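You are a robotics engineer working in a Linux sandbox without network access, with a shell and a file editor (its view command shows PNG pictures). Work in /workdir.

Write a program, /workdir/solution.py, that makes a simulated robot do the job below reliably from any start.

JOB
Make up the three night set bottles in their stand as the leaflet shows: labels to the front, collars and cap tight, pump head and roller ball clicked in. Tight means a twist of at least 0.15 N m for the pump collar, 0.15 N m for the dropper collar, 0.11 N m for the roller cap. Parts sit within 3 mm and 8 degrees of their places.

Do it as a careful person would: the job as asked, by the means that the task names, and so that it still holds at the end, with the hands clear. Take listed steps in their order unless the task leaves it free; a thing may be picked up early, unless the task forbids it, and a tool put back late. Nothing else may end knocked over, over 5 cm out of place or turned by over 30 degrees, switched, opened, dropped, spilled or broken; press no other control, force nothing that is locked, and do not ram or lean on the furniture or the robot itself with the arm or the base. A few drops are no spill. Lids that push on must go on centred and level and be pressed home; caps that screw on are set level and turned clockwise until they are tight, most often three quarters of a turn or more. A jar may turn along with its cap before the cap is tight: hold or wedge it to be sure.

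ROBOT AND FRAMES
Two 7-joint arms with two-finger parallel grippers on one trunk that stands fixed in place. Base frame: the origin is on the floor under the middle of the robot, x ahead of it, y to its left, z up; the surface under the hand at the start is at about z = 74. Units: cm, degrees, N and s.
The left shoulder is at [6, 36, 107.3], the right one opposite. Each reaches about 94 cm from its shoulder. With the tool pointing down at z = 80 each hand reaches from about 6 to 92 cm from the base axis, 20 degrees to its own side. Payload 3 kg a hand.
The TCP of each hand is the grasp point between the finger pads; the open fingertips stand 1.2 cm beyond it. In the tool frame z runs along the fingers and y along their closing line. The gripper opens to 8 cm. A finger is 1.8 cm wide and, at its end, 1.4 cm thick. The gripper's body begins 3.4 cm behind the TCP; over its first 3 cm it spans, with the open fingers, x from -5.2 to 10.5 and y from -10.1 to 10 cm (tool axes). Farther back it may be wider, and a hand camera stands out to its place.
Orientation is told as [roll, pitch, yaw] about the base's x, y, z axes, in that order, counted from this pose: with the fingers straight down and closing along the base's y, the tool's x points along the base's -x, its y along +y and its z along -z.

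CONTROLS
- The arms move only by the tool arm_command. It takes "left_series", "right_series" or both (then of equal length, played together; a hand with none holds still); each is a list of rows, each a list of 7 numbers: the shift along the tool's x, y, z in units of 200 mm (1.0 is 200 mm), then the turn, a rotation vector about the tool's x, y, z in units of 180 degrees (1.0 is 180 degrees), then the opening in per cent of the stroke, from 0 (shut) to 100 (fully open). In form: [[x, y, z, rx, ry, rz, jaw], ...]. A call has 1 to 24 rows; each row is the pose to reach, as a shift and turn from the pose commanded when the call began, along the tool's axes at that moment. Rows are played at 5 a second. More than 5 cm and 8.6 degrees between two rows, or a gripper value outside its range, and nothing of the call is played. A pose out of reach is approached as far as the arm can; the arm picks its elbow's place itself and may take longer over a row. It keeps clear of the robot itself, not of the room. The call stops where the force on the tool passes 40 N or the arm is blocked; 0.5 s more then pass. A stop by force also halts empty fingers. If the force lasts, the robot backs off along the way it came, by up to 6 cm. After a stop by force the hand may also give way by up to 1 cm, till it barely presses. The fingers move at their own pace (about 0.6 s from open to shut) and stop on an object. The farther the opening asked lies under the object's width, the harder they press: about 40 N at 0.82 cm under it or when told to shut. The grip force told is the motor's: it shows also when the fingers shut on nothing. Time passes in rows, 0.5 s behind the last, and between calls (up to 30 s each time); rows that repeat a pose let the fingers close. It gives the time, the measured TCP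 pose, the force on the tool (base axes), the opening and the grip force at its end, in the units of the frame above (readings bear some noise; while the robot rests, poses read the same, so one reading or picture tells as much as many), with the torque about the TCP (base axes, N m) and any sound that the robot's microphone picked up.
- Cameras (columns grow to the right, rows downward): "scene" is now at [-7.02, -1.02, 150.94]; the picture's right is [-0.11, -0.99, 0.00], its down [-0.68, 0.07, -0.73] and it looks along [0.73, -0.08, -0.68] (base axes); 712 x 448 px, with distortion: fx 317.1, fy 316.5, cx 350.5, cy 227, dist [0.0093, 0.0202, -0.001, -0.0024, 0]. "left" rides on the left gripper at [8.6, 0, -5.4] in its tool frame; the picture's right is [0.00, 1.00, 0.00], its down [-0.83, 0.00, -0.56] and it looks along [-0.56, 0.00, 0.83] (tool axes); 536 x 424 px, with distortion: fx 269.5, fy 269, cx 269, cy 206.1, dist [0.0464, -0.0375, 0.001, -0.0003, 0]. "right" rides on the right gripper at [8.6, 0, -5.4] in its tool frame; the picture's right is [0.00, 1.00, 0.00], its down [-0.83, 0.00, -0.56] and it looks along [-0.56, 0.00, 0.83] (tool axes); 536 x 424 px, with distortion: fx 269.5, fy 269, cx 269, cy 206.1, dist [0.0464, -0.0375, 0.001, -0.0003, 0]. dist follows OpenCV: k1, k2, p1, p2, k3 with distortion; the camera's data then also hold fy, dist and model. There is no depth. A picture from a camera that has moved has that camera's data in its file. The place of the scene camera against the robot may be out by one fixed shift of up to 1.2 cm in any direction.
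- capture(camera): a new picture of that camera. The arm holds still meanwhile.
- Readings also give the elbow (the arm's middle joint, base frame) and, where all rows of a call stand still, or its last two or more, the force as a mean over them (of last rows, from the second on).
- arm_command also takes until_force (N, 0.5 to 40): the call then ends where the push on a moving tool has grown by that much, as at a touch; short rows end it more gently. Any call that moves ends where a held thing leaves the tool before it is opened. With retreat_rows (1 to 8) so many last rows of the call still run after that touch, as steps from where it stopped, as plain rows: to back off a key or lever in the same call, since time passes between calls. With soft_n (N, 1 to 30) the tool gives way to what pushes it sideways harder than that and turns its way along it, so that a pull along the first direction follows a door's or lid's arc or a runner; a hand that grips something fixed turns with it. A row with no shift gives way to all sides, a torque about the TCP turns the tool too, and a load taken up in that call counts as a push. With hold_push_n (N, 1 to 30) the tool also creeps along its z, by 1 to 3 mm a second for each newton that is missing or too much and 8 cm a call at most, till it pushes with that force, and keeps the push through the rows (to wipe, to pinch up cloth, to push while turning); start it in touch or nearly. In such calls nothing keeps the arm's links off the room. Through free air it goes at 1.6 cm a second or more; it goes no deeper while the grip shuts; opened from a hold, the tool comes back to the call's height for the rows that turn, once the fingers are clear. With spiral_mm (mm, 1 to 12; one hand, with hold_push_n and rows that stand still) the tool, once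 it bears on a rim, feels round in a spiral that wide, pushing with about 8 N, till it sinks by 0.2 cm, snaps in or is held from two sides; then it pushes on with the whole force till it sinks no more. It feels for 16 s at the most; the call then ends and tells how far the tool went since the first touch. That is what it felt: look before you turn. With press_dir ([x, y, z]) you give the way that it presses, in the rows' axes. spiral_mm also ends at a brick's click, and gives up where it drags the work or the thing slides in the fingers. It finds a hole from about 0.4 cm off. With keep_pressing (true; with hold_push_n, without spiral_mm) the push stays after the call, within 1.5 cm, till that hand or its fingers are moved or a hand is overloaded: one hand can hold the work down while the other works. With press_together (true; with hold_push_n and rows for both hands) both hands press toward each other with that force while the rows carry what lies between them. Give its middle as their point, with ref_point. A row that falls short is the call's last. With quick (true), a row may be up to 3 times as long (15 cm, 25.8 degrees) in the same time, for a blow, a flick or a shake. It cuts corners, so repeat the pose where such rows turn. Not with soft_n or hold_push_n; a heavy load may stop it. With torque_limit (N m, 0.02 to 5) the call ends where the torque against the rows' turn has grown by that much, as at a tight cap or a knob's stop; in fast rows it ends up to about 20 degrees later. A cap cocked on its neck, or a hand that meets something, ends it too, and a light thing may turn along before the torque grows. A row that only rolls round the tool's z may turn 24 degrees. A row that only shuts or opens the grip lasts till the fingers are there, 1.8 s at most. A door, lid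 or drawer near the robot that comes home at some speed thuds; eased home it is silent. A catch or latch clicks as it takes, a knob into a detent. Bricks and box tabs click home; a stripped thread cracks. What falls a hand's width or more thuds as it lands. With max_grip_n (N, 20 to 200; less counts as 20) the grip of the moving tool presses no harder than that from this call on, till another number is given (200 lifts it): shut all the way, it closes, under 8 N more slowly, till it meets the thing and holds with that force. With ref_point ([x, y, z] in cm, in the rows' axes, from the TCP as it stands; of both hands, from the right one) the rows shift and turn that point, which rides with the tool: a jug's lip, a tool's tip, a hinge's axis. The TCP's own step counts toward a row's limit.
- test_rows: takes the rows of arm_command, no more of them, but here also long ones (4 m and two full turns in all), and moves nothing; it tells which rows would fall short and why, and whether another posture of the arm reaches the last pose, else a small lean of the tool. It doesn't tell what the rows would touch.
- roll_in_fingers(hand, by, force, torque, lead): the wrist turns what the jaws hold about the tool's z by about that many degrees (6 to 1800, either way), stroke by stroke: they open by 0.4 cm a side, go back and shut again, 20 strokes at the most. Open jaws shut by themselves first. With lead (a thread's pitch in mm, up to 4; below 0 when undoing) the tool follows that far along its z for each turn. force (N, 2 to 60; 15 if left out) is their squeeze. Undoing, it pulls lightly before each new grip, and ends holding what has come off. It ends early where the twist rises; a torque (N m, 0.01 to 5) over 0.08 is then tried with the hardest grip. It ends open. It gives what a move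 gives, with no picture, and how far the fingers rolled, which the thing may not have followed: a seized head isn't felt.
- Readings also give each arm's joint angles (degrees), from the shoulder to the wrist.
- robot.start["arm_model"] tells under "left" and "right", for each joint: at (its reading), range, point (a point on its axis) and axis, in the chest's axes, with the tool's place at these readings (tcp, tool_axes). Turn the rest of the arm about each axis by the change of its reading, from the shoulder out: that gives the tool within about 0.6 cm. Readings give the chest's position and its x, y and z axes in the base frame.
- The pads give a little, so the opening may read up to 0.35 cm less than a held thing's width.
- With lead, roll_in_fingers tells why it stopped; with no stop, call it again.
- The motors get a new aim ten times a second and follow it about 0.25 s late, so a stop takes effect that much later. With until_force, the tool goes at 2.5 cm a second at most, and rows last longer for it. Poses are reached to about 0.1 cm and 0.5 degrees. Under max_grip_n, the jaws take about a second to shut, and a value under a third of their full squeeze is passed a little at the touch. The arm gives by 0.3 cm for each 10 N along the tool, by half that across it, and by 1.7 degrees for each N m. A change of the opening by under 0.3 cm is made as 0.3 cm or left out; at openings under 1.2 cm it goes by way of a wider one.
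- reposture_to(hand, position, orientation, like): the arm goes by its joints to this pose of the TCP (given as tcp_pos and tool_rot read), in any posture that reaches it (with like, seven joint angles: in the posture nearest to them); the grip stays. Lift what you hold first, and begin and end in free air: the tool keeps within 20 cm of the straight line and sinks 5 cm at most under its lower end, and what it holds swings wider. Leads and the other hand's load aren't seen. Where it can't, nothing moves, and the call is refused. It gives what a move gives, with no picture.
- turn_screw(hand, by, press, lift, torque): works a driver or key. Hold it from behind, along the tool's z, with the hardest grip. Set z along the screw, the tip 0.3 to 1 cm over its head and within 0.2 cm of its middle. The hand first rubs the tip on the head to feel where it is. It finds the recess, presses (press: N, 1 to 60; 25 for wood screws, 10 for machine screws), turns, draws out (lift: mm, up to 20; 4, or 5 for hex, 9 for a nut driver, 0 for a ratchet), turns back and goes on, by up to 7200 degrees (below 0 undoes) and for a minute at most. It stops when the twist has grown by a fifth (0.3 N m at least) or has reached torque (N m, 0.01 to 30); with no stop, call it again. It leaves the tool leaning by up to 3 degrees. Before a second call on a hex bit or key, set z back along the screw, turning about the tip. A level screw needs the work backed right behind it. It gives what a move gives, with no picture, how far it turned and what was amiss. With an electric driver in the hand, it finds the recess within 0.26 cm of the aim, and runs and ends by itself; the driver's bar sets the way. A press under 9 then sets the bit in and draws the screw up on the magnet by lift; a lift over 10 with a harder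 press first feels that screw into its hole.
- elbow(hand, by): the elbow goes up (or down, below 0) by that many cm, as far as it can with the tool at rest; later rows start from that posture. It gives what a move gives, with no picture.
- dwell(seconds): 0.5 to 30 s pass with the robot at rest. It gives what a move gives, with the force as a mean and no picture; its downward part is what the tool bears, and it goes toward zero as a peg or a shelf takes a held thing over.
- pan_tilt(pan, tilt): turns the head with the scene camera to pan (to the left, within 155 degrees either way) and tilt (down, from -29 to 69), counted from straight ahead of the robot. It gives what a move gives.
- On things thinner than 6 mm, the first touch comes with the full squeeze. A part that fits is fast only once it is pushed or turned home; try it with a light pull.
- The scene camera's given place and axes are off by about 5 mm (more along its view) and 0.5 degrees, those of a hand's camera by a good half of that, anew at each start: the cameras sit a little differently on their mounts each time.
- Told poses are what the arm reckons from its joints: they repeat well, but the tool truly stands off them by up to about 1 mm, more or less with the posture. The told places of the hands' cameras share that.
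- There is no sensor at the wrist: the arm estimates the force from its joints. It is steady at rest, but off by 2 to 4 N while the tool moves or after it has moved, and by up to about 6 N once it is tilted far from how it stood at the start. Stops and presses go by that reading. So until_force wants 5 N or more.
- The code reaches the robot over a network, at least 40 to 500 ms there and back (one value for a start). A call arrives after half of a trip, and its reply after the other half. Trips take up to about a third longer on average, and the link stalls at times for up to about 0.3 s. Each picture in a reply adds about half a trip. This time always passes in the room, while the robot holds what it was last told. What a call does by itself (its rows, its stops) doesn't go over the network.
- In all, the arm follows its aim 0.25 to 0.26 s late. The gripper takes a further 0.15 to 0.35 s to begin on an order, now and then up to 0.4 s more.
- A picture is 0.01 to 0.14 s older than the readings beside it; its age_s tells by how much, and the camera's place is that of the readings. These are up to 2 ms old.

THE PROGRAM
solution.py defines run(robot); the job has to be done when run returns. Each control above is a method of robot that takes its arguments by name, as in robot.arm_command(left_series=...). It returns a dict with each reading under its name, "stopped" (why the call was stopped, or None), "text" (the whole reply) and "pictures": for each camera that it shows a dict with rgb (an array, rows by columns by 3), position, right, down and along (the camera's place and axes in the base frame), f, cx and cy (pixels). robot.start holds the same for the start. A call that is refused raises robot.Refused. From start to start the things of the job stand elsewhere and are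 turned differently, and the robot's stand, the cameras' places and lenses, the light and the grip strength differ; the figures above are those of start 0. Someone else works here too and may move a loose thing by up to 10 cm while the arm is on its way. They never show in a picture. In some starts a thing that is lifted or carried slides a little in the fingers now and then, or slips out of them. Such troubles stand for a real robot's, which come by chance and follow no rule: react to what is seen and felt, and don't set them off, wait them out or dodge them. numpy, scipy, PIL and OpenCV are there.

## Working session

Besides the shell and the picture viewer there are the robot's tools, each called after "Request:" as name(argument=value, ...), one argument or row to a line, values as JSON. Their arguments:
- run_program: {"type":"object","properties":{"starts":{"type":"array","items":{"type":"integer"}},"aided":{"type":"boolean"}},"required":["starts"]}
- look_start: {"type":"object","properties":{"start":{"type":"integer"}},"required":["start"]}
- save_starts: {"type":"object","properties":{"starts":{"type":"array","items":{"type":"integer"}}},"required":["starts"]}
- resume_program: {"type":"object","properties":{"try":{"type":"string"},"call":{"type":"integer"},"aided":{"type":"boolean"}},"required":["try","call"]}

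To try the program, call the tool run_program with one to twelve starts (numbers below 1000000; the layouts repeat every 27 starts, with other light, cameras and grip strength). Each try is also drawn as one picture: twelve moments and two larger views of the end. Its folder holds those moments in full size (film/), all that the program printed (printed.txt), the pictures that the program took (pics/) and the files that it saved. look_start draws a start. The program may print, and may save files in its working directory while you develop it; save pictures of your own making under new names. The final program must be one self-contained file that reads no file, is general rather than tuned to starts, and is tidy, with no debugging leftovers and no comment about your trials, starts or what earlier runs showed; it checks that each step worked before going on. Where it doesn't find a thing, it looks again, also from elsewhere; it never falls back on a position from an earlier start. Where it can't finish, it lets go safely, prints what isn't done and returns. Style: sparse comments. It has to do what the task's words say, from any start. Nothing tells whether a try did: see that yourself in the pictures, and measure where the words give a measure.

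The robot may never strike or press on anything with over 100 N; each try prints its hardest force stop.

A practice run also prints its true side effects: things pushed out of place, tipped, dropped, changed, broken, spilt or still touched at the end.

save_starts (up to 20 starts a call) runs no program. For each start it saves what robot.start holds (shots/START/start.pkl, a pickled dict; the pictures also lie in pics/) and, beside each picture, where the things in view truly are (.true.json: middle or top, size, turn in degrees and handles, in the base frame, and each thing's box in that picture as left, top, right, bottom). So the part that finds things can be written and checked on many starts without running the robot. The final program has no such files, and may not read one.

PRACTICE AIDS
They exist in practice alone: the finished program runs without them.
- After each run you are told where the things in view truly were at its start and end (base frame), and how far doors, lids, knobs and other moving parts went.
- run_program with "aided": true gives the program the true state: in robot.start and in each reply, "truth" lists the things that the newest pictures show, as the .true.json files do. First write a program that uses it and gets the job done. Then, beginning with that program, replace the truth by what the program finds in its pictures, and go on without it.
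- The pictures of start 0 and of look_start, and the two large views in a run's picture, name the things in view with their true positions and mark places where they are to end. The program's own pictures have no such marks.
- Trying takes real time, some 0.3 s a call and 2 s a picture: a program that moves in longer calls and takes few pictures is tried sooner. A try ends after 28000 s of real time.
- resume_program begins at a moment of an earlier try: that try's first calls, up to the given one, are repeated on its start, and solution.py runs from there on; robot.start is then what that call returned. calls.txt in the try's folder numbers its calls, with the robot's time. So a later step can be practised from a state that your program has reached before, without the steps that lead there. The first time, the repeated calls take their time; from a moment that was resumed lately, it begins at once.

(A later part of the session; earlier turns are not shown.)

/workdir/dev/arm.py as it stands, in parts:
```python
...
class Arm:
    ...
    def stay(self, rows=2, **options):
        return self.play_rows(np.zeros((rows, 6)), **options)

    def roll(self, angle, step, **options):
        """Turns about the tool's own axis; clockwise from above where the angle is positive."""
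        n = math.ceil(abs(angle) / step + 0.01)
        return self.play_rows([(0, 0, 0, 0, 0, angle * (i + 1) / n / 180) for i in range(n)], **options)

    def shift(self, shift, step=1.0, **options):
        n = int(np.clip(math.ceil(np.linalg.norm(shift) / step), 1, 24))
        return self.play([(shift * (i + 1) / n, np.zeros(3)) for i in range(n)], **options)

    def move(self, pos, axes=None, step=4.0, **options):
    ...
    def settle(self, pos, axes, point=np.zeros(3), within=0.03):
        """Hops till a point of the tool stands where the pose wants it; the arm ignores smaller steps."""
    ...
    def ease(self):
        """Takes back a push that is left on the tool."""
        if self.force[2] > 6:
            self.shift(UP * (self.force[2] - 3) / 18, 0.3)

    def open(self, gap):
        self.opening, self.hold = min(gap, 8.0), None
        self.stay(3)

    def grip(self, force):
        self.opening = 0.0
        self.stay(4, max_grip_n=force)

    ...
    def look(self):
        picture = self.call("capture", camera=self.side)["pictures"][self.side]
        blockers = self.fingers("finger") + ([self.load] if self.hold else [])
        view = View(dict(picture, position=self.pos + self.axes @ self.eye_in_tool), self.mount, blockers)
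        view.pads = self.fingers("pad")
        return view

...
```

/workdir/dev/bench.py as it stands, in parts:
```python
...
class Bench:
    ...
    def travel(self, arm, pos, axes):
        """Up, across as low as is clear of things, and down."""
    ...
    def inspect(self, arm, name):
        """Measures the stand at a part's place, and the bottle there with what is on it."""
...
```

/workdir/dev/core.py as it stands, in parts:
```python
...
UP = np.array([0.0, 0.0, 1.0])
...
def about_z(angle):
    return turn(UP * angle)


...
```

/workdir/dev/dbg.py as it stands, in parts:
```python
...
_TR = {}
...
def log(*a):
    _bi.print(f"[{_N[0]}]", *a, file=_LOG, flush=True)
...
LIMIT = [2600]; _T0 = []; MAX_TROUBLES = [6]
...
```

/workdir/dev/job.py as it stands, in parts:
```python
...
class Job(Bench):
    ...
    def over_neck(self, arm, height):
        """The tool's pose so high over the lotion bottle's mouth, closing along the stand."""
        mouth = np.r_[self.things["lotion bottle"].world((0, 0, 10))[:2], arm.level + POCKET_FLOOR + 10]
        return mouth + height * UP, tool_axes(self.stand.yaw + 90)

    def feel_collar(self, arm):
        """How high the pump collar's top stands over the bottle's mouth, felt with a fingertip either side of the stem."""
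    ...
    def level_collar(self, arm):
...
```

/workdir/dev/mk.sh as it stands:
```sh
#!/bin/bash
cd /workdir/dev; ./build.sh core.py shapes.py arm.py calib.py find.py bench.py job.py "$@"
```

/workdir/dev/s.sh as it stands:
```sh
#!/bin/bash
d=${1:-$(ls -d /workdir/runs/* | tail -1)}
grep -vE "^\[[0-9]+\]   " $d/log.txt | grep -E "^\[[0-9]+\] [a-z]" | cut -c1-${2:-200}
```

```bash
cd /workdir; for r in 070 071 072 073 074 076; do echo "== $r"; dev/s.sh runs/${r}_* 150 | head -14; done; cat dev/x12.py
```

```text
== 070
== 071
[4] at 40.7 -0.02 [-1.8 -1.2  2.5] [73.43 10.59 86.29] 85.2 y-99.0 t0 | 82.9 y-95.0 t1 | 79.8 y-95.0 t0 |
[6] closed -4.2 0.02 [-4.1  0.2 16.6] [73.56 10.55 86.32] 85.3 y-141.0 t1 | 83.1 y-99.0 t1 | 79.8 y-96.0 t1 |
[8] turn -14.2 -0.02 [-2.9 -0.2 18.6] [73.59 10.56 86.32] 85.3 y-151.0 t1 | 83.1 y-99.0 t1 | 79.8 y-96.0 t1 |
[10] turn -24.1 0.01 [-1.8  0.5 14.5] [73.58 10.55 86.32] 85.3 y-161.0 t1 | 83.1 y-100.0 t1 | 79.8 y-96.0 t1 |
[12] turn -34.3 0.15 [-6.8  0.2 15.7] [73.6  10.55 86.32] 85.3 y-171.0 t1 | 83.1 y-101.0 t1 | 79.8 y-96.0 t1 |
[14] turn -44.2 0.14 [-4.1  2.2 15.6] [73.54 10.51 86.31] 85.3 y179.0 t1 | 83.1 y-101.0 t1 | 79.8 y-96.0 t1 |
[16] turn -54.3 0.07 [-5.1  0.6 17.7] [73.58 10.52 86.31] 85.3 y169.0 t1 | 83.1 y-102.0 t1 | 79.8 y-96.0 t1 |
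[18] turn -64.2 0.01 [-4.3 -1.  15.5] [73.59 10.53 86.31] 85.3 y159.0 t1 | 83.1 y-105.0 t1 | 79.8 y-96.0 t1 |
[21] open -64.3 -0.01 [-0.5 -1.8  1.8] [73.54 10.54 86.36] 85.4 y160.0 t2 | 83.1 y-104.0 t2 | 79.8 y-96.0 t0 |
== 072
[6] at 41.2 -0.1 [-1.4  0.4  1.4] [73.45 10.6  87.58] 85.2 y-99.0 t0 | 82.9 y-95.0 t1 | 79.8 y-95.0 t0 |
[8] press 41.2 -0.08 [-1.8  0.4  9.3] [73.5  10.56 87.44] 85.3 y-98.0 t0 | 83.1 y-96.0 t0 | 79.8 y-95.0 t0 |
[10] press 41.3 -0.12 [-3.5  1.6 17.8] [73.55 10.54 87.44] 85.3 y-98.0 t0 | 83.1 y-96.0 t0 | 79.8 y-94.0 t0 |
[12] press 41.3 -0.02 [-5.2  3.3 26.9] [73.58 10.54 87.45] 85.3 y-98.0 t0 | 83.0 y-96.0 t0 | 79.8 y-94.0 t0 |
[14] press 41.3 -0.03 [-7.9  4.2 35.2] [73.61 10.52 87.44] 85.3 y-98.0 t1 | 83.0 y-96.0 t1 | 79.8 y-94.0 t1 |
[16] turn 33.3 0.11 [-8.8  2.4 31.5] [73.62 10.49 87.42] 85.3 y-106.0 t1 | 83.0 y-97.0 t1 | 79.8 y-95.0 t1 |
[18] turn 25.5 0.07 [-9.2  0.9 32.2] [73.65 10.49 87.43] 85.3 y-114.0 t1 | 83.1 y-97.0 t1 | 79.8 y-95.0 t1 |
[20] turn 17.6 -0.03 [-8.6  0.8 33.8] [73.69 10.49 87.45] 85.3 y-122.0 t1 | 83.1 y-98.0 t1 | 79.8 y-95.0 t1 |
[22] turn 9.4 0.18 [-8.6  0.5 32.3] [73.69 10.5  87.46] 85.3 y-130.0 t1 | 83.1 y-99.0 t1 | 79.8 y-95.0 t1 |
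[24] turn 1.4 0.12 [-8.9 -0.4 32.9] [73.67 10.47 87.46] 85.3 y-138.0 t1 | 83.1 y-100.0 t1 | 79.8 y-95.0 t1 |
[26] turn -6.4 0.14 [-8.5  2.9 34.9] [73.68 10.46 87.46] 85.3 y-146.0 t1 | 83.1 y-100.0 t1 | 79.8 y-95.0 t2 |
[28] turn -14.6 0.11 [-7.8 -0.3 34. ] [73.65 10.46 87.46] 85.3 y-154.0 t1 | 83.1 y-101.0 t1 | 79.8 y-96.0 t1 |
[30] turn -22.4 0.21 [-7.1 -0.6 32.3] [73.7  10.41 87.47] 85.3 y-160.0 t1 | 83.1 y-102.0 t1 | 79.8 y-96.0 t1 |
[33] open -22.8 -0.12 [-1.   1.3 -0.1] [73.44 10.67 88.04] 85.4 y-160.0 t0 | 83.1 y-101.0 t0 | 79.8 y-96.0 t0 |
== 073
[8] at 65.5 -0.04 [-1.9 -1.1  1.8] [73.47 10.53 87.7 ] 85.2 y-99.0 t0 | 82.9 y-95.0 t1 | 79.8 y-95.0 t0 |
[10] rolled -39.5 0.0 [-7.4 -1.  20.8] [73.6  10.34 87.51] 85.4 y-150.0 t2 | 83.1 y-104.0 t2 | 79.8 y-95.0 t3 |
[12] turn -47.4 -0.08 [-3.9  0.8 19.2] [73.62 10.37 87.52] 85.4 y-158.0 t2 | 83.1 y-107.0 t2 | 79.9 y-95.0 t3 |
[14] turn -55.3 0.02 [-4.5 -1.3 22. ] [73.69 10.4  87.56] 85.4 y-166.0 t2 | 83.1 y-111.0 t2 | 79.9 y-95.0 t4 |
[16] turn -63.4 0.1 [-5.  -2.5 19.5] [73.64 10.45 87.55] 85.4 y-174.0 t2 | 83.1 y-117.0 t2 | 79.9 y-95.0 t3 |
[19] open -63.4 -0.02 [-1.5 -1.3  0.3] [73.51 10.56 88.1 ] 85.4 y-173.0 t2 | 83.1 y-116.0 t2 | 79.8 y-94.0 t0 |
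== 074
[6] at 59.8 0.16 [ 0.1 -2.9  0.7] [67.21  0.65 85.82] 85.2 [84.3, 86.1] y-106.0 t0 | 83.0 [77.7, 88.2] y-100.0 t1 | 79.8 [74.8, 84.8] y-97.0 t0 | -97.
[8] grip 59.8 0.22 [-0.2 -1.8  0.4] [67.24  0.68 85.87] 85.3 [84.4, 86.2] y-106.0 t0 | 83.0 [77.8, 88.2] y-100.0 t0 | 79.8 [74.8, 84.8] y-97.0 t0 | -9
[10] press 59.9 0.24 [-3.8  1.6 19.6] [67.3   0.61 85.85] 85.2 [84.3, 86.2] y-106.0 t0 | 83.0 [77.8, 88.2] y-100.0 t0 | 79.8 [74.8, 84.8] y-97.0 t0 | 
[12] turn 54.8 0.57 [-6.7  2.6 21.4] [67.25  0.61 85.82] 85.2 [84.3, 86.2] y-109.0 t0 | 83.0 [77.8, 88.2] y-103.0 t0 | 79.8 [74.8, 84.8] y-99.0 t0 | -
[14] turn 48.9 0.91 [-8.6  1.4 21.4] [67.19  0.56 85.8 ] 85.2 [84.3, 86.2] y-109.0 t0 | 83.0 [77.8, 88.2] y-104.0 t0 | 79.8 [74.8, 84.8] y-99.0 t0 | -
[16] turn 42.8 0.83 [-6.8  0.2 21.6] [67.13  0.52 85.8 ] 85.2 [84.3, 86.2] y-110.0 t0 | 83.0 [77.8, 88.2] y-104.0 t0 | 79.8 [74.8, 84.8] y-99.0 t0 | -
[18] turn 36.6 0.62 [-7.8  0.1 19.4] [67.17  0.52 85.82] 85.3 [84.3, 86.2] y-110.0 t1 | 83.0 [77.8, 88.2] y-104.0 t1 | 79.8 [74.8, 84.8] y-99.0 t1 | -
[20] turn 30.3 0.43 [-9.1  0.6 21. ] [67.12  0.5  85.81] 85.3 [84.3, 86.2] y-110.0 t1 | 83.0 [77.8, 88.2] y-104.0 t1 | 79.8 [74.8, 84.9] y-98.0 t1 | -
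[22] turn -8.9 0.81 [ 0.9 -0.5 16.4] [67.56  0.66 85.74] 85.2 [84.3, 86.2] y-111.0 t0 | 83.0 [77.8, 88.2] y-105.0 t0 | 79.8 [74.8, 84.8] y-100.0 t0 | 
[24] turn -49.4 0.73 [-1.4 -2.7 12.6] [67.33  0.6  85.36] 85.2 [84.3, 86.2] y-112.0 t0 | 83.0 [77.8, 88.2] y-106.0 t0 | 79.8 [74.8, 84.8] y-100.0 t0 |
[26] turn -89.1 0.8 [-0.1  3.6 11. ] [67.33  0.77 85.25] 85.3 [84.3, 86.2] y-133.0 t0 | 83.0 [77.8, 88.2] y-127.0 t0 | 79.8 [74.8, 84.8] y-122.0 t0 | 
[29] open -90.5 0.14 [-0.5 -0.1  2.9] [67.17  0.65 85.22] 85.3 [84.3, 86.3] y-132.0 t3 | 83.1 [77.8, 88.3] y-126.0 t3 | 79.9 [74.8, 85.0] y-120.0 t3 |
[34] at 60.0 0.04 [ 0.7 -0.1  2.3] [67.23  0.65 85.83] 85.2 [84.3, 86.1] y-131.0 t0 | 83.0 [77.7, 88.2] y-124.0 t1 | 79.8 [74.8, 84.8] y-120.0 t0 | -1
[36] grip 60.1 0.04 [1.1 0.  3. ] [67.25  0.65 85.86] 85.3 [84.4, 86.2] y-131.0 t0 | 83.0 [77.8, 88.2] y-125.0 t0 | 79.8 [74.8, 84.8] y-120.0 t1 | -12
== 076
[1] start -4.2 -0.13 [-0.3  1.8  2.1] [73.44 10.56 88.14] 85.2 [84.3, 86.1] y-99.0 t0 | 82.9 [77.7, 88.2] y-95.0 t1 | 79.8 [74.8, 84.8] y-95.0 t0 | [7
[6] over stand -4.2 0.16 [-1.6  0.7  1.1] [69.68  1.6  78.82] 85.2 [84.3, 86.1] y-99.0 t0 | 82.9 [77.7, 88.2] y-95.0 t1 | 79.8 [74.8, 84.8] y-95.0 t0 
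[10] stand pressed -4.1 0.03 [-5.4  2.4 13.1] [69.66  1.56 78.32] 85.4 [84.5, 86.3] y-100.0 t0 | 82.9 [77.7, 88.2] y-95.0 t1 | 79.8 [74.8, 84.8] y-95.
[14] after stand -4.9 0.09 [ 0.  -0.5  1.1] [73.41 10.49 92.21] 85.4 [84.5, 86.3] y-100.0 t0 | 83.1 [77.9, 88.3] y-98.0 t0 | 79.8 [74.8, 84.8] y-95.0 
[22] over bottle 40.8 -0.13 [-0.4 -1.1  2.5] [73.45 10.52 88.11] 85.4 [84.5, 86.3] y-100.0 t0 | 83.1 [77.9, 88.3] y-98.0 t0 | 79.8 [74.8, 84.8] y-95.0
def experiment(job):
    a, b = job.arms
    bottle = job.things["lotion bottle"]; A = a.axes
    P = np.r_[73.47, 10.55, 87.75]
    def T(): return " ".join(f"{_TR[n]['centre'][2]} {_TR[n]['foot_top_z']} y{_TR[n]['yaw']} t{_TR[n]['tilt']} |" for n in ("pump collar", "pump stem", "lotion bottle"))
    def S(tag): a.look(); log(tag, a.twist, T(), a.sounds); a.sounds = ""
    for k, h in enumerate([6, 7, 8, 9] * 8):
        a.opening = 2.4; a.move(P + .3 * UP, A, 2); a.settle(P, A, within=.04); a.grip(20)
        top = a.pos + h * UP; R = a.axes
        a.move(top, R, 3); a.settle(top, R, within=.03)
        a.opening = 2.4; a.stay(2); a.move(P + UP * .6, A, 3); S(f"drop {h}")
        t = _TR["pump collar"]
        if t["centre"][2] > 85.55 or t["tilt"] > 8:
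            a.shift(3 * UP); job.level_collar(a); a.opening = 2.4; job.travel(a, P + 3 * UP, A); continue
        if t["centre"][2] < 85.29:
            Q = P - 1.85 * UP; a.open(4.4); a.move(Q + UP * .3, A, 1); a.settle(Q, A, within=.04); a.grip(40); S("gripped")
            if _TR["pump collar"]["centre"][2] < 85.29:
                for j in range(4): a.roll(20, 5); S("turn")
                if _TR["pump collar"]["centre"][2] < 85.25: break
            a.open(4.4); a.move(P + UP * .5, A)
```

```bash
cd /workdir/dev
cat > x20.py <<'E'
def experiment(job):
    LIMIT[0] = 800
    a, b = job.arms
    def rel(): return (_TR["pump stem"]["yaw"] - _TR["lotion bottle"]["yaw"]) % 22.5
    def T(): return f"rel {rel()} " + " ".join(f"{_TR[n]['centre'][2]} y{_TR[n]['yaw']} t{_TR[n]['tilt']} |" for n in ("pump collar", "pump stem")) + f" b{_TR['lotion bottle']['yaw']} {_TR['lotion bottle']['tilt']}"
    def S(tag): a.look(); log(tag, T(), a.sounds); a.sounds = ""
    def z(): return _TR["pump collar"]["centre"][2]
    job.inspect(a, "pump collar"); job.feel_collar(a); S("start")
    rng = np.random.default_rng(5)
    for k in range(200):
        P, A = job.over_neck(a, 2.95)
        h, want = rng.choice([3.5, 5, 6.5]) + rng.uniform(-.3, .3), rng.uniform(4, 11)
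        spin = (want - rel() + 11.25) % 22.5 - 11.25
        A = about_z(-spin / 2) @ A
        a.opening = 2.2; a.move(P + .25 * UP, A, 2); a.settle(P, A, within=.045); a.grip(20)
        top, R = a.pos + h * UP, about_z(spin) @ a.axes
        a.move(top, R, 3); a.settle(top, R, within=.035); a.look(); r0 = rel()
        a.stay(0 + 1) if False else None
        a.opening = 2.2; a.stay(1); a.move(P + UP * .8, R, 3); S(f"drop {h:.1f} at {r0}")
        t = _TR["pump collar"]
        if z() > 85.55 or t["tilt"] > 8:
            a.shift(3 * UP); job.level_collar(a); a.opening = 2.2; job.travel(a, P + 3 * UP, A); S("levelled"); continue
        if z() < 85.29:
            pos, A2 = P - 2.15 * UP, about_z(35) @ A
            a.opening = 4.4; a.move(P, A2, 2); a.move(pos + .3 * UP, A2, 1); a.settle(pos, A2, within=.04); a.grip(40); S("  gripped")
            if z() < 85.29:
                a.shift(-.7 * UP, .3); r = a.roll(70, 7, torque_limit=.6); S(f"  turned {a.twist} {bool(r['stopped'])}")
                a.ease(); a.open(4.4); S("  opened")
                if z() < 85.29:
                    a.grip(40); a.roll(-100, 7, torque_limit=.7); a.shift(.3 * UP); a.open(4.4); S("  undone")
                    if z() < 85.29: break
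            a.open(4.4); a.move(P + UP * .5, A); a.look()
E
python3 mkres.py 069_start3 331 x20.py
```

```text
['lotion bottle', 'serum bottle', 'eye gel bottle', 'pump stem', 'pump collar'] None
```

Request:
resume_program(
  try="069_start3",
  call=331,
  aided=true,
)

```text
start 3: the program ran to its end; ended at 549 s after 81 calls; force stops 0; side effects: none; picture: runs/086_start3/film.png
truly, at the start (base frame, cm): bottle stand middle [72.9, 4.2, 75.4], turned -94.0 degrees; lotion bottle middle [76.0, 34.5, 79.4], turned -76.0 degrees; serum bottle middle [77.2, -14.7, 78.4], turned -104.0 degrees; eye gel bottle middle [76.0, 24.0, 78.0], turned -102.0 degrees; pump stem middle [76.5, 41.0, 79.8], turned -90.0 degrees; dropper pipette middle [79.5, -31.5, 79.2], turned -84.0 degrees; pump collar middle [69.0, 37.0, 75.3], turned -90.0 degrees; pump head middle [69.2, 27.8, 75.3], turned -20.0 degrees; dropper collar middle [70.6, -18.9, 75.3], turned -84.0 degrees; roller ball middle [72.6, -32.3, 75.7], turned -84.0 degrees; roller cap middle [75.2, -24.5, 76.0], turned -84.0 degrees; left serum tray middle [73.0, 31.5, 78.2], turned -90.0 degrees; right serum tray middle [75.0, -22.5, 77.3], turned -84.0 degrees
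truly, at the end (base frame, cm): bottle stand middle [72.9, 4.2, 75.4], turned -94.0 degrees; lotion bottle middle [73.4, 10.6, 79.8], turned -94.0 degrees; serum bottle middle [72.9, 4.2, 78.8], turned -94.0 degrees; eye gel bottle middle [72.4, -1.8, 78.4], turned -94.0 degrees; pump stem middle [73.5, 10.6, 82.9], turned -62.0 degrees; dropper pipette middle [79.5, -31.5, 79.2], turned -84.0 degrees; pump collar middle [73.4, 10.6, 85.2], turned -34.0 degrees; pump head middle [69.2, 27.8, 75.3], turned -20.0 degrees; dropper collar middle [70.6, -18.9, 75.3], turned -84.0 degrees; roller ball middle [72.6, -32.3, 75.7], turned -84.0 degrees; roller cap middle [75.2, -24.5, 76.0], turned -84.0 degrees; left serum tray middle [73.0, 31.5, 78.2], turned -90.0 degrees; night set leaflet middle [105.0, 15.0, 87.3], turned -88.0 degrees; right serum tray middle [75.0, -22.5, 77.3], turned -84.0 degrees
```

```bash
cd /workdir; grep -E "^\[[0-9]+\] (drop|  [gtou]|lev|start|Trace|!!)" $(ls -d runs/* | tail -1)/log.txt | cut -c1-130
```

```text
[13] start rel 21.5 85.4 y-98.0 t1 | 83.1 y-96.0 t1 | b-95.0 0 
[25] drop 6.7 at 8.0 rel 1.0 85.4 y-96.0 t2 | 83.1 y-94.0 t2 | b-95.0 0 
[35] drop 6.4 at 5.0 rel 18.0 85.4 y-79.0 t5 | 83.1 y-77.0 t4 | b-95.0 0 
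[45] drop 3.4 at 8.5 rel 1.5 85.4 y-80.0 t2 | 83.1 y-71.0 t2 | b-95.0 0 
[55] drop 4.7 at 10.5 rel 14.5 85.4 y-57.0 t2 | 83.1 y-58.0 t2 | b-95.0 0 
[65] drop 3.3 at 8.5 rel 8.5 85.2 y-64.0 t0 | 82.9 y-64.0 t1 | b-95.0 0 
[70]   gripped rel 8.5 85.2 y-64.0 t0 | 83.0 y-63.0 t1 | b-94.0 1 
[73]   turned -0.01 False rel 21.0 85.2 y-134.0 t1 | 82.9 y-74.0 t2 | b-95.0 1 
[76]   opened rel 21.0 85.2 y-135.0 t0 | 82.9 y-74.0 t2 | b-95.0 0 
[81]   undone rel 9.5 85.2 y-34.0 t1 | 82.9 y-62.0 t2 | b-94.0 0 
```

```bash
cd /workdir/dev
cat > x21.py <<'E'
def experiment(job):
    LIMIT[0] = 900
    a, b = job.arms
    def rel(): return (_TR["pump stem"]["yaw"] - _TR["lotion bottle"]["yaw"]) % 22.5
    def T(): return f"rel {rel()} " + " ".join(f"{_TR[n]['centre'][2]} y{_TR[n]['yaw']} t{_TR[n]['tilt']} |" for n in ("pump collar", "pump stem")) + f" b{_TR['lotion bottle']['yaw']} {_TR['lotion bottle']['tilt']}"
    def S(tag): a.look(); log(tag, T(), a.sounds); a.sounds = ""
    def z(): return _TR["pump collar"]["centre"][2]
    job.inspect(a, "pump collar"); job.feel_collar(a); S("start")
    rng = np.random.default_rng(6)
    plan = [(0, w) for w in (4, 6, 8, 10, 5, 7, 9)] + [(rng.choice([1.2, 1.7, 2.2, 2.8, 3.4]) + rng.uniform(-.1, .1), rng.uniform(5, 10)) for _ in range(100)]
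    for h, want in plan:
        P, A = job.over_neck(a, 2.95)
        spin = (want - rel() + 11.25) % 22.5 - 11.25
        A = about_z(-spin / 2) @ A
        a.opening = 2.2; a.move(P + .25 * UP, A, 2); a.settle(P, A, within=.045); a.grip(20 if h else 40)
        top, R = a.pos + (h or .3) * UP, about_z(spin) @ a.axes
        a.move(top, R, 3); a.settle(top, R, within=.035); a.look(); r0 = rel()
        if h:
            a.opening = 2.2; a.stay(1); a.move(P + UP * .8, R, 3); S(f"drop {h:.1f} at {r0}")
        else:
            a.shift(-2.5 * UP, .4); S(f"  static {a.force}"); r = a.shift(-3 * UP, 1); a.ease(); a.open(2.2); a.move(P + UP * .8, R, 3); S(f"drop shove at {r0} {str(r['stopped'])[55:85]}")
        t = _TR["pump collar"]
        if z() > 85.55 or t["tilt"] > 8:
            a.shift(3 * UP); job.level_collar(a); a.opening = 2.2; job.travel(a, P + 3 * UP, A); S("levelled"); continue
        if z() < 85.29:
            S(f"  touched {job.feel_collar(a):.2f}")
            if z() < 85.29:
                pos, A2 = P - 2.15 * UP, about_z(15) @ A
                a.opening = 4.4; a.move(P, A2, 2); a.move(pos + .3 * UP, A2, 1); a.settle(pos, A2, within=.04); a.grip(40)
                a.shift(-.7 * UP, .3); r = a.roll(45, 7, torque_limit=.6); a.ease(); S(f"  turned {a.twist} {bool(r['stopped'])}")
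                a.roll(-85, 7, torque_limit=.7); a.shift(.5 * UP, .2); a.shift(-.4 * UP, .2); a.open(4.4); S("  undone")
                if z() < 85.29: break
                a.move(P + UP * .5, A); a.look()
E
python3 mkres.py 069_start3 331 x21.py
```

```text
['lotion bottle', 'serum bottle', 'eye gel bottle', 'pump stem', 'pump collar'] None
```

Request:
resume_program(
  try="069_start3",
  call=331,
  aided=true,
)

```text
start 3: the program ran to its end; ended at 610 s after 148 calls; force stops 9, the hardest at 70 N; side effects: none; picture: runs/087_start3/film.png
truly, at the start (base frame, cm): bottle stand middle [72.9, 4.2, 75.4], turned -94.0 degrees; lotion bottle middle [76.0, 34.5, 79.4], turned -76.0 degrees; serum bottle middle [77.2, -14.7, 78.4], turned -104.0 degrees; eye gel bottle middle [76.0, 24.0, 78.0], turned -102.0 degrees; pump stem middle [76.5, 41.0, 79.8], turned -90.0 degrees; dropper pipette middle [79.5, -31.5, 79.2], turned -84.0 degrees; pump collar middle [69.0, 37.0, 75.3], turned -90.0 degrees; pump head middle [69.2, 27.8, 75.3], turned -20.0 degrees; dropper collar middle [70.6, -18.9, 75.3], turned -84.0 degrees; roller ball middle [72.6, -32.3, 75.7], turned -84.0 degrees; roller cap middle [75.2, -24.5, 76.0], turned -84.0 degrees; left serum tray middle [73.0, 31.5, 78.2], turned -90.0 degrees; right serum tray middle [75.0, -22.5, 77.3], turned -84.0 degrees
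truly, at the end (base frame, cm): bottle stand middle [72.9, 4.2, 75.4], turned -95.0 degrees; lotion bottle middle [73.4, 10.6, 79.8], turned -93.0 degrees; serum bottle middle [72.9, 4.2, 78.8], turned -94.0 degrees; eye gel bottle middle [72.4, -1.8, 78.4], turned -94.0 degrees; pump stem middle [73.5, 10.6, 82.9], turned -84.0 degrees; dropper pipette middle [79.5, -31.5, 79.2], turned -84.0 degrees; pump collar middle [73.4, 10.6, 85.2], turned -11.0 degrees; pump head middle [69.2, 27.8, 75.3], turned -20.0 degrees; dropper collar middle [70.6, -18.9, 75.3], turned -84.0 degrees; roller ball middle [72.6, -32.3, 75.7], turned -84.0 degrees; roller cap middle [75.2, -24.5, 76.0], turned -84.0 degrees; left serum tray middle [73.0, 31.5, 78.2], turned -90.0 degrees; night set leaflet middle [105.0, 15.0, 87.3], turned -88.0 degrees; right serum tray middle [75.0, -22.5, 77.3], turned -84.0 degrees
```

```bash
cd /workdir; grep -E "^\[[0-9]+\] (drop|  (gri|to|tu|op|un|sta)|lev|start|Trace|!!)" $(ls -d runs/* | tail -1)/log.txt | cut -d' ' -f2- | sed 's/\.0//g' | cut -c1-120
```

```text
start rel 21.5 85.4 y-98 t0 | 83.1 y-96 t0 | b-95 0 
  static [-1.8  1.1  3.6] rel 17.5 85.4 y-134 t2 | 83.2 y-99 t2 | b-94 2 
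drop shove at 3 sed its limit at 50 N (the rea rel 18.5 85.4 y-133 t2 | 83.1 y-98 t2 | b-94 0 
  static [-3.8  1.2 33.3] rel 6 85.4 y-72 t6 | 83 y-89 t2 | b-95 0 
drop shove at 6 sed its limit at 70 N (the rea rel 6 85.4 y-66 t2 | 83.1 y-88 t2 | b-94 0 
  static [-1.7 -0.9  6.3] rel 7 85.4 y-69 t1 | 83.2 y-87 t1 | b-94 2 
drop shove at 7 sed its limit at 47 N (the rea rel 10 85.4 y-70 t1 | 83.1 y-84 t1 | b-94 0 
  static [-3.7  1.7 31.4] rel 14 85.3 y-139 t1 | 83 y-81 t1 | b-95 0 
drop shove at 10 sed its limit at 63 N (the rea rel 14 85.4 y-139 t1 | 83.1 y-81 t1 | b-95 0 
  static [-2.5 -0.6 33.4] rel 10 85.3 y-53 t2 | 83 y-84 t2 | b-94 0 
drop shove at 5 sed its limit at 51 N (the rea rel 11 85.4 y-52 t2 | 83.1 y-83 t2 | b-94 0 
  static [-7.8  0.8 33.4] rel 7 85.4 y-58 t6 | 83 y-87 t3 | b-94 1 
drop shove at 7 sed its limit at 56 N (the rea rel 8 85.4 y-59 t2 | 83.1 y-87 t2 | b-95 0 
  static [-2.4  1.2 32.5] rel 10 85.4 y-47 t6 | 83.1 y-85 t3 | b-95 0 
drop shove at 8 sed its limit at 54 N (the rea rel 12 85.4 y-48 t2 | 83.1 y-83 t2 | b-95 0 
drop 2.2 at 6 rel 6 85.4 y-55 t2 | 83.1 y-88 t2 | b-94 0 
drop 2.2 at 10 rel 10 85.2 y-51 t0 | 82.9 y-84 t1 | b-94 0 
  touched 1.32 rel 10 85.2 y-51 t0 | 82.9 y-84 t1 | b-94 0 
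  turned -05 False rel 1 85.2 y-96 t1 | 82.9 y-94 t2 | b-95 1 
  undone rel 9 85.2 y-11 t0 | 82.9 y-84 t1 | b-93 0 
```

```bash
cd /workdir/dev; ls; wc -l *.py; cat job.py
```

```text
a1.py
a2.py
a3.py
a4.py
arm.py
bench.py
build.sh
calib.py
core.py
data.py
dbg.py
dims.pkl
exp1.py
exp2.py
exp3.py
exp4.py
exp5.py
exp6.py
exp7.py
exp8.py
find.py
fitdims.py
fl.sh
head5.py
head6.py
job.py
lg.sh
lib0.py
lv.py
mk.sh
mkres.py
mont.py
mounts.pkl
obs.py
obs2.py
obs3.py
off.py
old
r069.npy
r069.pkl
res.py
s.sh
shapes.py
shp.py
sl.sh
t1.py
t10.py
t11.py
t12.py
t13.py
t14.py
t15.py
t16.py
t17.py
t18.py
t19.py
t2.py
t20.py
t21.py
t22.py
t23.py
t3.py
t4.py
t5.py
t6.py
t7.py
t8.py
t9.py
tr.py
x1.py
x10.py
x11.py
x12.py
x13.py
x14.py
x15.py
x16.py
x17.py
x18.py
x19.py
x2.py
x20.py
x21.py
x3.py
x4.py
x5.py
x6.py
x7.py
x8.py
x9.py
    17 a1.py
    26 a2.py
    24 a3.py
    11 a4.py
   197 arm.py
   285 bench.py
    48 calib.py
   345 core.py
    34 data.py
   100 dbg.py
   103 exp1.py
    41 exp2.py
   149 exp3.py
   141 exp4.py
   133 exp5.py
   126 exp6.py
   140 exp7.py
    22 exp8.py
    77 find.py
    43 fitdims.py
   117 head5.py
   131 head6.py
   355 job.py
    26 lib0.py
    11 lv.py
    37 mkres.py
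    18 mont.py
    27 obs.py
    13 obs2.py
     7 obs3.py
    33 off.py
    19 res.py
   137 shapes.py
    45 shp.py
    13 t1.py
    16 t10.py
    11 t11.py
    34 t12.py
     7 t13.py
    10 t14.py
     9 t15.py
    22 t16.py
    10 t17.py
    55 t18.py
    12 t19.py
    32 t2.py
     9 t20.py
     6 t21.py
    27 t22.py
    25 t23.py
    26 t3.py
    12 t4.py
    41 t5.py
     8 t6.py
    25 t7.py
    16 t8.py
    10 t9.py
     8 tr.py
    38 x1.py
    10 x10.py
    20 x11.py
    20 x12.py
    17 x13.py
    10 x14.py
    19 x15.py
    29 x16.py
    24 x17.py
    14 x18.py
    19 x19.py
    37 x2.py
    32 x20.py
    33 x21.py
    38 x3.py
    36 x4.py
    41 x5.py
    46 x6.py
    35 x7.py
    25 x8.py
    45 x9.py
  4070 total


# the height of the grip over a cap's seat while turning, and the twist that counts as tight, with a margin
TURNING = {"pump collar": (2.0, 0.3), "dropper collar": (2.5, 0.3), "roller cap": (2.6, 0.25)}
CLICKING = ("pump head", "roller ball")


class Job(Bench):
    def __init__(self, robot):
        super().__init__(robot)
        self.taken_from, self.loose_collar = None, None

    def attempt(self, step, *arguments):
        for tries_left in reversed(range(6)):
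            try:
                return step(*arguments)
            except Trouble as trouble:
                print(trouble)
                self.let_go()
                if not tries_left:
                    raise

    def let_go(self):
        """Puts a held thing back where it came from, and lifts the hands off the work."""
        for arm in self.arms:
            try:
                arm.ease()
                if arm.hold:
                    self.lift(arm)
                    self.put_down(arm, self.taken_from)
            except Trouble as trouble:
                print(trouble)
            self.release(arm)

    def choose_arm(self, name, goal):
        pos = self.things[name].pos
        arm = max(self.arms, key=lambda arm: (self.plan_grip(arm, name, goal)[0] > -0.4, arm.reach(pos)))
        self.give_way_to(arm)
        return arm

    def close_on(self, arm, name, pos, axes):
        part, body = PARTS[name], self.things[name]
        arm.opening = part.width + 1.4
        self.travel(arm, np.r_[pos[:2], body.pos[2] + body.shape.bounds[1, 2] + 2.6], axes)
        if not self.still_there(name, [arm.look()]):
            raise Trouble(f"the {name} has moved")
        arm.move(pos + 0.3 * UP, axes, 1.0, until_force=10)
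        arm.settle(pos, axes, within=0.05)
        arm.grip(part.force)
        if not -0.4 < arm.gap - part.width < 0.2:
            raise Trouble(f"the grip missed the {name}")
        arm.hold = Hold(name, body, arm.pos, arm.axes)

    def pick(self, arm, name, goal):
        ease, pos, axes = self.plan_grip(arm, name, goal)
        if ease < -0.8:
            raise Trouble(f"the {name} is out of reach")
        self.close_on(arm, name, pos, axes)
        self.taken_from = arm.load
        self.lift(arm)

    def lift(self, arm):
        arm.move(arm.pos + UP * (1 + length_below(arm.hold.name)), step=1.5)

    def check_load(self, arm, view):
        """Notes it if the held thing has slid in the fingers, and tells whether it has."""
        body, frame = arm.load, tool_axes(arm.yaw)
        pivot = (arm.pos - body.pos) @ body.axes
        snap(body, [view], (0, 0, (-0.3, 1.8)), 0.06, [(0, angle, 0) for angle in (-6, -3, 0, 3, 6)], frame=frame, pivot=pivot)
        fit(body, [view], (0.03, 0.03, 0.2), (0.3, 3), 0.3, frame=frame, pivot=pivot)
        slid = abs(body.world(pivot)[2] - arm.pos[2]) > 0.25
        if slid:
            arm.hold = Hold(arm.hold.name, body, arm.pos, arm.axes)
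        return slid

    def hover(self, arm, goal):
        """Brings the held thing over its goal; returns the view from there."""
        rise = PARTS[arm.hold.name].entry + 3
        goal = self.best_turn(arm, arm.hold, goal, rise)[1]
        self.travel(arm, *arm.hold.tool_pose(goal.moved(rise * UP)))
        view = arm.look()
        self.check_load(arm, view)
        return view

    def lower(self, arm, goal, rest):
        """Sets the held thing down on its goal, feeling round for the way in where it catches."""
        name = arm.hold.name
        if name in ROUND:
            goal = goal.moved(spin=arm.load.yaw - goal.yaw)
        height, tip = PARTS[name].entry, -length_below(name)
        for k in range(14):
            pos, axes = arm.hold.tool_pose(goal)
            start = pos + about_z(137.5 * k) @ (0.055 * math.sqrt(k), 0, height + 0.25)
            arm.move(start + 0.25 * UP, axes, 1.0)
            arm.settle(start, axes, arm.hold.offset + arm.hold.axes @ (tip * UP))
            arm.touch_down(pos[2], 14 if name == "pump head" else 6)
            if arm.pos[2] - pos[2] > rest + 0.25:
                self.check_load(arm, arm.look())
            if name in BOTTLES and arm.load.pos[2] - goal.pos[2] > 0.25:
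                arm.stay(2, hold_push_n=8, spiral_mm=3, press_dir=list(-arm.axes[2]))
                arm.ease()
                arm.touch_down(arm.hold.tool_pose(goal)[0][2])
            height = arm.load.pos[2] - goal.pos[2]
            if height < rest + 0.25:
                return
        raise Trouble(f"the {name} doesn't go in")

    def release(self, arm):
        """Opens a little, and rises clear of what was between the fingers."""
        if arm.hold:
            name, load = arm.hold.name, arm.load
            if name == "stand":
                self.follow(name, Body(load.shape, np.r_[load.pos[:2], arm.level], about_z(load.yaw)))
            else:
                self.things[name] = load
        if arm.opening == 0:
            arm.ease()
            arm.open(arm.gap + 1.0)
            arm.shift(3 * UP)

    def put_down(self, arm, goal):
        self.hover(arm, goal)
        self.lower(arm, goal, 0.0)
        self.release(arm)

    def bring_stand_near(self):
        """Moves the empty stand if the arms can't work on it upright where it is."""
        if self.reach_round(self.stand) > 2.5 and abs(wrap(self.stand.yaw + 90)) < 30:
            return
        arm = self.choose_arm("stand", self.stand)
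        self.find_stand(arm)
        goal = self.place_for_stand(self.see(arm, self.stand.pos - (10, 0, 0), 34, 0))
        if goal is None:
            raise Trouble("there is no free place for the stand")
        arm = self.choose_arm("stand", goal)
        self.inspect(arm, "serum bottle")
        goal.pos[2] = arm.level
        self.pick(arm, "stand", goal)
        self.put_down(arm, goal)
        self.find_stand(arm)
        if apart(self.stand.pos, goal.pos) > 1.5:
            raise Trouble("the stand isn't where it was to go")

    def fit_part(self, name):
        if name not in self.things:
            self.search(name)
        arm = self.choose_arm(name, self.place_of(name))
        if name not in self.mounted:
            self.mount(arm, name)
        if name == "pump collar":
            self.start_thread(arm)
        if name in TURNING:
            self.screw(arm, name)
        elif not self.sits(arm, name, PARTS[name].rest * (name == "pump stem")):
            if name not in CLICKING:
                self.mounted.remove(name)
            raise Trouble(f"the {name} doesn't sit right")

    def mount(self, arm, name):
        if name not in HOLDERS and self.plan_grip(arm, name, self.place_of(name))[0] < 0.2:
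            spot = self.free_spot(arm, name)
            self.measure(arm, name)
            self.pick(arm, name, spot)
            self.put_down(arm, spot)
        self.inspect(arm, name)
        self.measure(arm, name)
        self.pick(arm, name, self.place_of(name))
        if not self.still_there("stand", [self.hover(arm, self.place_of(name))]):
            self.inspect(arm, name)
            self.hover(arm, self.place_of(name))
        arm.sounds = ""
        self.lower(arm, self.place_of(name), PARTS[name].rest)
        if name in CLICKING:
            self.click_in(arm, name)
        self.release(arm)
        self.mounted.append(name)

    def click_in(self, arm, name):
        for force in (22, 30, 38, 40):
            if "snap" not in arm.sounds:
                arm.shift(-2.4 * UP, 0.1, until_force=force)
                arm.ease()
        if "snap" not in arm.sounds:
            raise Trouble(f"the {name} doesn't click in")

    def sits(self, arm, name, proud=0.0):
        """Looks whether a part sits in its place, level and the right way round."""
        views, body = self.inspect(arm, name), self.things[name]
        snap(body, views, (0.2, 0.2, (-0.6, 1.5)), 0.1, others=self.assembly)
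        share = fit(body, views, 0.1, 2, 0 if name in ROUND else 3, self.assembly)
        if name in BOTTLES:
            turn_label_right(name, body, views)
        place = self.place_of(name)
        return (share > 0.3 and apart(body.pos, place.pos) < 0.45 and -0.5 < body.pos[2] - place.pos[2] < proud + 0.5
                and body.tilt < 8 and (name in ROUND or abs(wrap(body.yaw - place.yaw)) < 8))

    def over_neck(self, arm, height):
        """The tool's pose so high over the lotion bottle's mouth, closing along the stand."""
        mouth = np.r_[self.things["lotion bottle"].world((0, 0, 10))[:2], arm.level + POCKET_FLOOR + 10]
        return mouth + height * UP, tool_axes(self.stand.yaw + 90)

    def feel_collar(self, arm):
        """How high the pump collar's top stands over the bottle's mouth, felt with a fingertip either side of the stem."""
        pos, axes = self.over_neck(arm, 3.5)
        if apart(arm.pos, pos) > 1 or abs(wrap(arm.yaw - self.stand.yaw - 90)) > 10:
            self.travel(arm, pos + 3 * UP, axes)
        arm.opening = 1.9
        arm.move(pos + 0.8 * UP, axes, 2.0)
        arm.settle(pos, axes, within=0.06)
        arm.touch_down(pos[2] - 1.5)
        arm.stay(6)
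        height = arm.pos[2] - pos[2] + 2.3
        arm.shift(0.5 * UP)
        return height

    def let_slip_in(self, arm, height):
        """Lifts the stem with its collar and lets it slide home; leaves it be if the bottle comes along."""
        bottle, view = self.things["lotion bottle"], arm.look()
        seen = bottle.moved()
        if fit(seen, [view], (0.1, 0.03, 0.03), 0, 1, self.assembly[:1] + self.assembly[-2:], self.stand.axes) < 0.3:
            self.inspect(arm, "pump collar")
            return False
        bottle.pos += self.stand.axes[:, 0] * ((seen.pos - bottle.pos) @ self.stand.axes[:, 0])
        arm.settle(*self.over_neck(arm, 2.95), within=0.04)
        arm.grip(20)
        if not -0.25 < arm.gap - PARTS["pump stem"].width < 0.1:
            raise Trouble("the grip missed the pump stem")
        top, axes = arm.pos + height * UP, arm.axes
        arm.shift(1.4 * UP, 0.5)
        snap(seen, [arm.look()], (0.1, 0.1, (-0.3, 1.7)), 0.05, others=self.assembly[:1])
        held = seen.pos[2] - bottle.pos[2] > 0.7
        if held:
            arm.shift(-1.4 * UP, 0.3)
        else:
            arm.move(top, axes, 2.5)
            arm.settle(top, axes)
        arm.open(1.9)
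        return held

    def start_thread(self, arm):
        """The stem is too snug for a push to bring the collar to its thread; sliding in freely, it gets there."""
        if self.loose_collar is None:
            self.inspect(arm, "pump collar")
            self.stroke(arm, "pump collar", 90, 11, 0.5)
            self.loose_collar = self.feel_collar(arm)
        else:
            self.feel_collar(arm)
        for k in range(70):
            held = self.let_slip_in(arm, 7.9 - 0.37 * k % 0.6)
            height = self.feel_collar(arm)
            if held or height < self.loose_collar - 0.09:
                self.stroke(arm, "pump collar", 120, 11, 0.8)
                if self.feel_collar(arm) < self.loose_collar - 0.14 or held:
                    arm.shift(3 * UP)
                    return
            elif height > self.loose_collar + 0.2:
                self.level_collar(arm)
                self.feel_collar(arm)
        raise Trouble("the pump collar doesn't find its thread")

    def level_collar(self, arm):
        pos = self.things["lotion bottle"].world((0, 0, 11.4))
        for yaw in (-45 * arm.sign, 45 * arm.sign):
            arm.opening, axes = 5.0, tool_axes(self.stand.yaw + 90 + yaw)
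            self.travel(arm, pos + 4 * UP, axes)
            arm.move(pos, axes, 1.0, until_force=10)
            arm.grip(30)
            arm.touch_down(pos[2] - 0.5)
            self.release(arm)

    def sweep(self, arm, name, pos):
        """The yaws between which the hand can turn a cap without meeting the other bottles."""
        obstacles, runs = self.obstacles(arm, at=pos), [[]]
        for yaw in arm.middle_yaw(pos) + np.arange(-135, 136, 5):
            if obstacles.room(pos, tool_axes(yaw), PARTS[name].width + 1.0) > 0.25:
                runs[-1].append(yaw)
            else:
                runs.append([])
        run = max(runs, key=len)[1:-1]
        if len(run) < 9:
            raise Trouble(f"there is no room to turn the {name}")
        yaws = sorted(run, key=abs)[:31]
        return max(yaws), min(yaws)

    def stroke(self, arm, name, most, press, limit):
        """Turns a cap clockwise, bearing down so that the stand stays; gives the angle, and whether the twist ended it."""
        pos = self.seat_of(name) + TURNING[name][0] * UP
        first, last = self.sweep(arm, name, pos)
        arm.opening = PARTS[name].width + 1.0
        if arm.pos[2] > pos[2] + 1 or apart(arm.pos, pos) > 0.5:
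            self.travel(arm, pos + 4.5 * UP, tool_axes(first))
            arm.move(pos + 0.3 * UP, tool_axes(first), 1.0, until_force=10)
        else:
            arm.roll(arm.yaw - first, 20)
        arm.settle(pos, tool_axes(first), within=0.04)
        arm.grip(40)
        if not -0.4 < arm.gap - PARTS[name].width < 0.2:
            raise Trouble(f"the grip missed the {name}")
        arm.shift(-press / 16 * UP, 0.3)
        stopped = arm.roll(min(most, first - last), 7, torque_limit=limit)["stopped"]
        angle = first - arm.yaw
        arm.ease()
        arm.open(PARTS[name].width + 1.0)
        return angle, bool(stopped)

    def seat_of(self, name):
        bottle = bottle_of(name)
        return self.things[bottle].world((0, 0, BOTTLES[bottle][5] - 1.25))

    def thread_left(self, arm, name):
        """Looks how far over its seat the cap between the fingers stands, and where the stand is now."""
        views = [arm.look()]
        if not self.track_stand(views, (BOTTLES[bottle_of(name)][0], 0, 0), 20):
            views = self.inspect(arm, name)
        cap = self.things[name] = Body(SHAPES[name], self.seat_of(name), self.stand.axes)
        snap(cap, views, (0, 0, (-0.3, 1.6)), 0.05, others=self.assembly)
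        fit(cap, views, (0.03, 0.03, 0.2), 1, 0, self.assembly)
        if name == "pump collar":
            self.things["pump stem"].pos = cap.pos + 1.25 * UP
        return cap.pos[2] - self.seat_of(name)[2]

    def screw(self, arm, name):
        """Turns a cap till it is down and twice stops the hand; a thread that is stiff at its start gets more force."""
        turned, stops, left = 0, 0, 1.0
        self.inspect(arm, name)
        for _ in range(40):
            stiff = stops and left > 0.4
            angle, stopped = self.stroke(arm, name, *((25, 18, 1.0) if stiff else (150, 11, TURNING[name][1])))
            left = self.thread_left(arm, name)
            turned, stops = turned + angle, stops * (angle < 45) + 1 if stopped else 0
            if stops > 1 and left < 0.25:
                return
            if left > 1.1 or left > 0.55 and turned > 550:
                self.mounted.remove(name)
                self.loose_collar = None
                raise Trouble(f"the {name} isn't on its thread")
        raise Trouble(f"the {name} doesn't get tight")


def run(robot):
    job = Job(robot)
    open_steps = list(PARTS)[1:]
    try:
        job.attempt(job.survey)
        job.attempt(job.bring_stand_near)
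        while open_steps:
            job.attempt(job.fit_part, open_steps[0])
            open_steps.pop(0)
    except Trouble:
        print("Not done:", ", ".join(open_steps))
    for arm in job.arms:
        try:
            job.park(arm)
        except Trouble as trouble:
            print(trouble)
```

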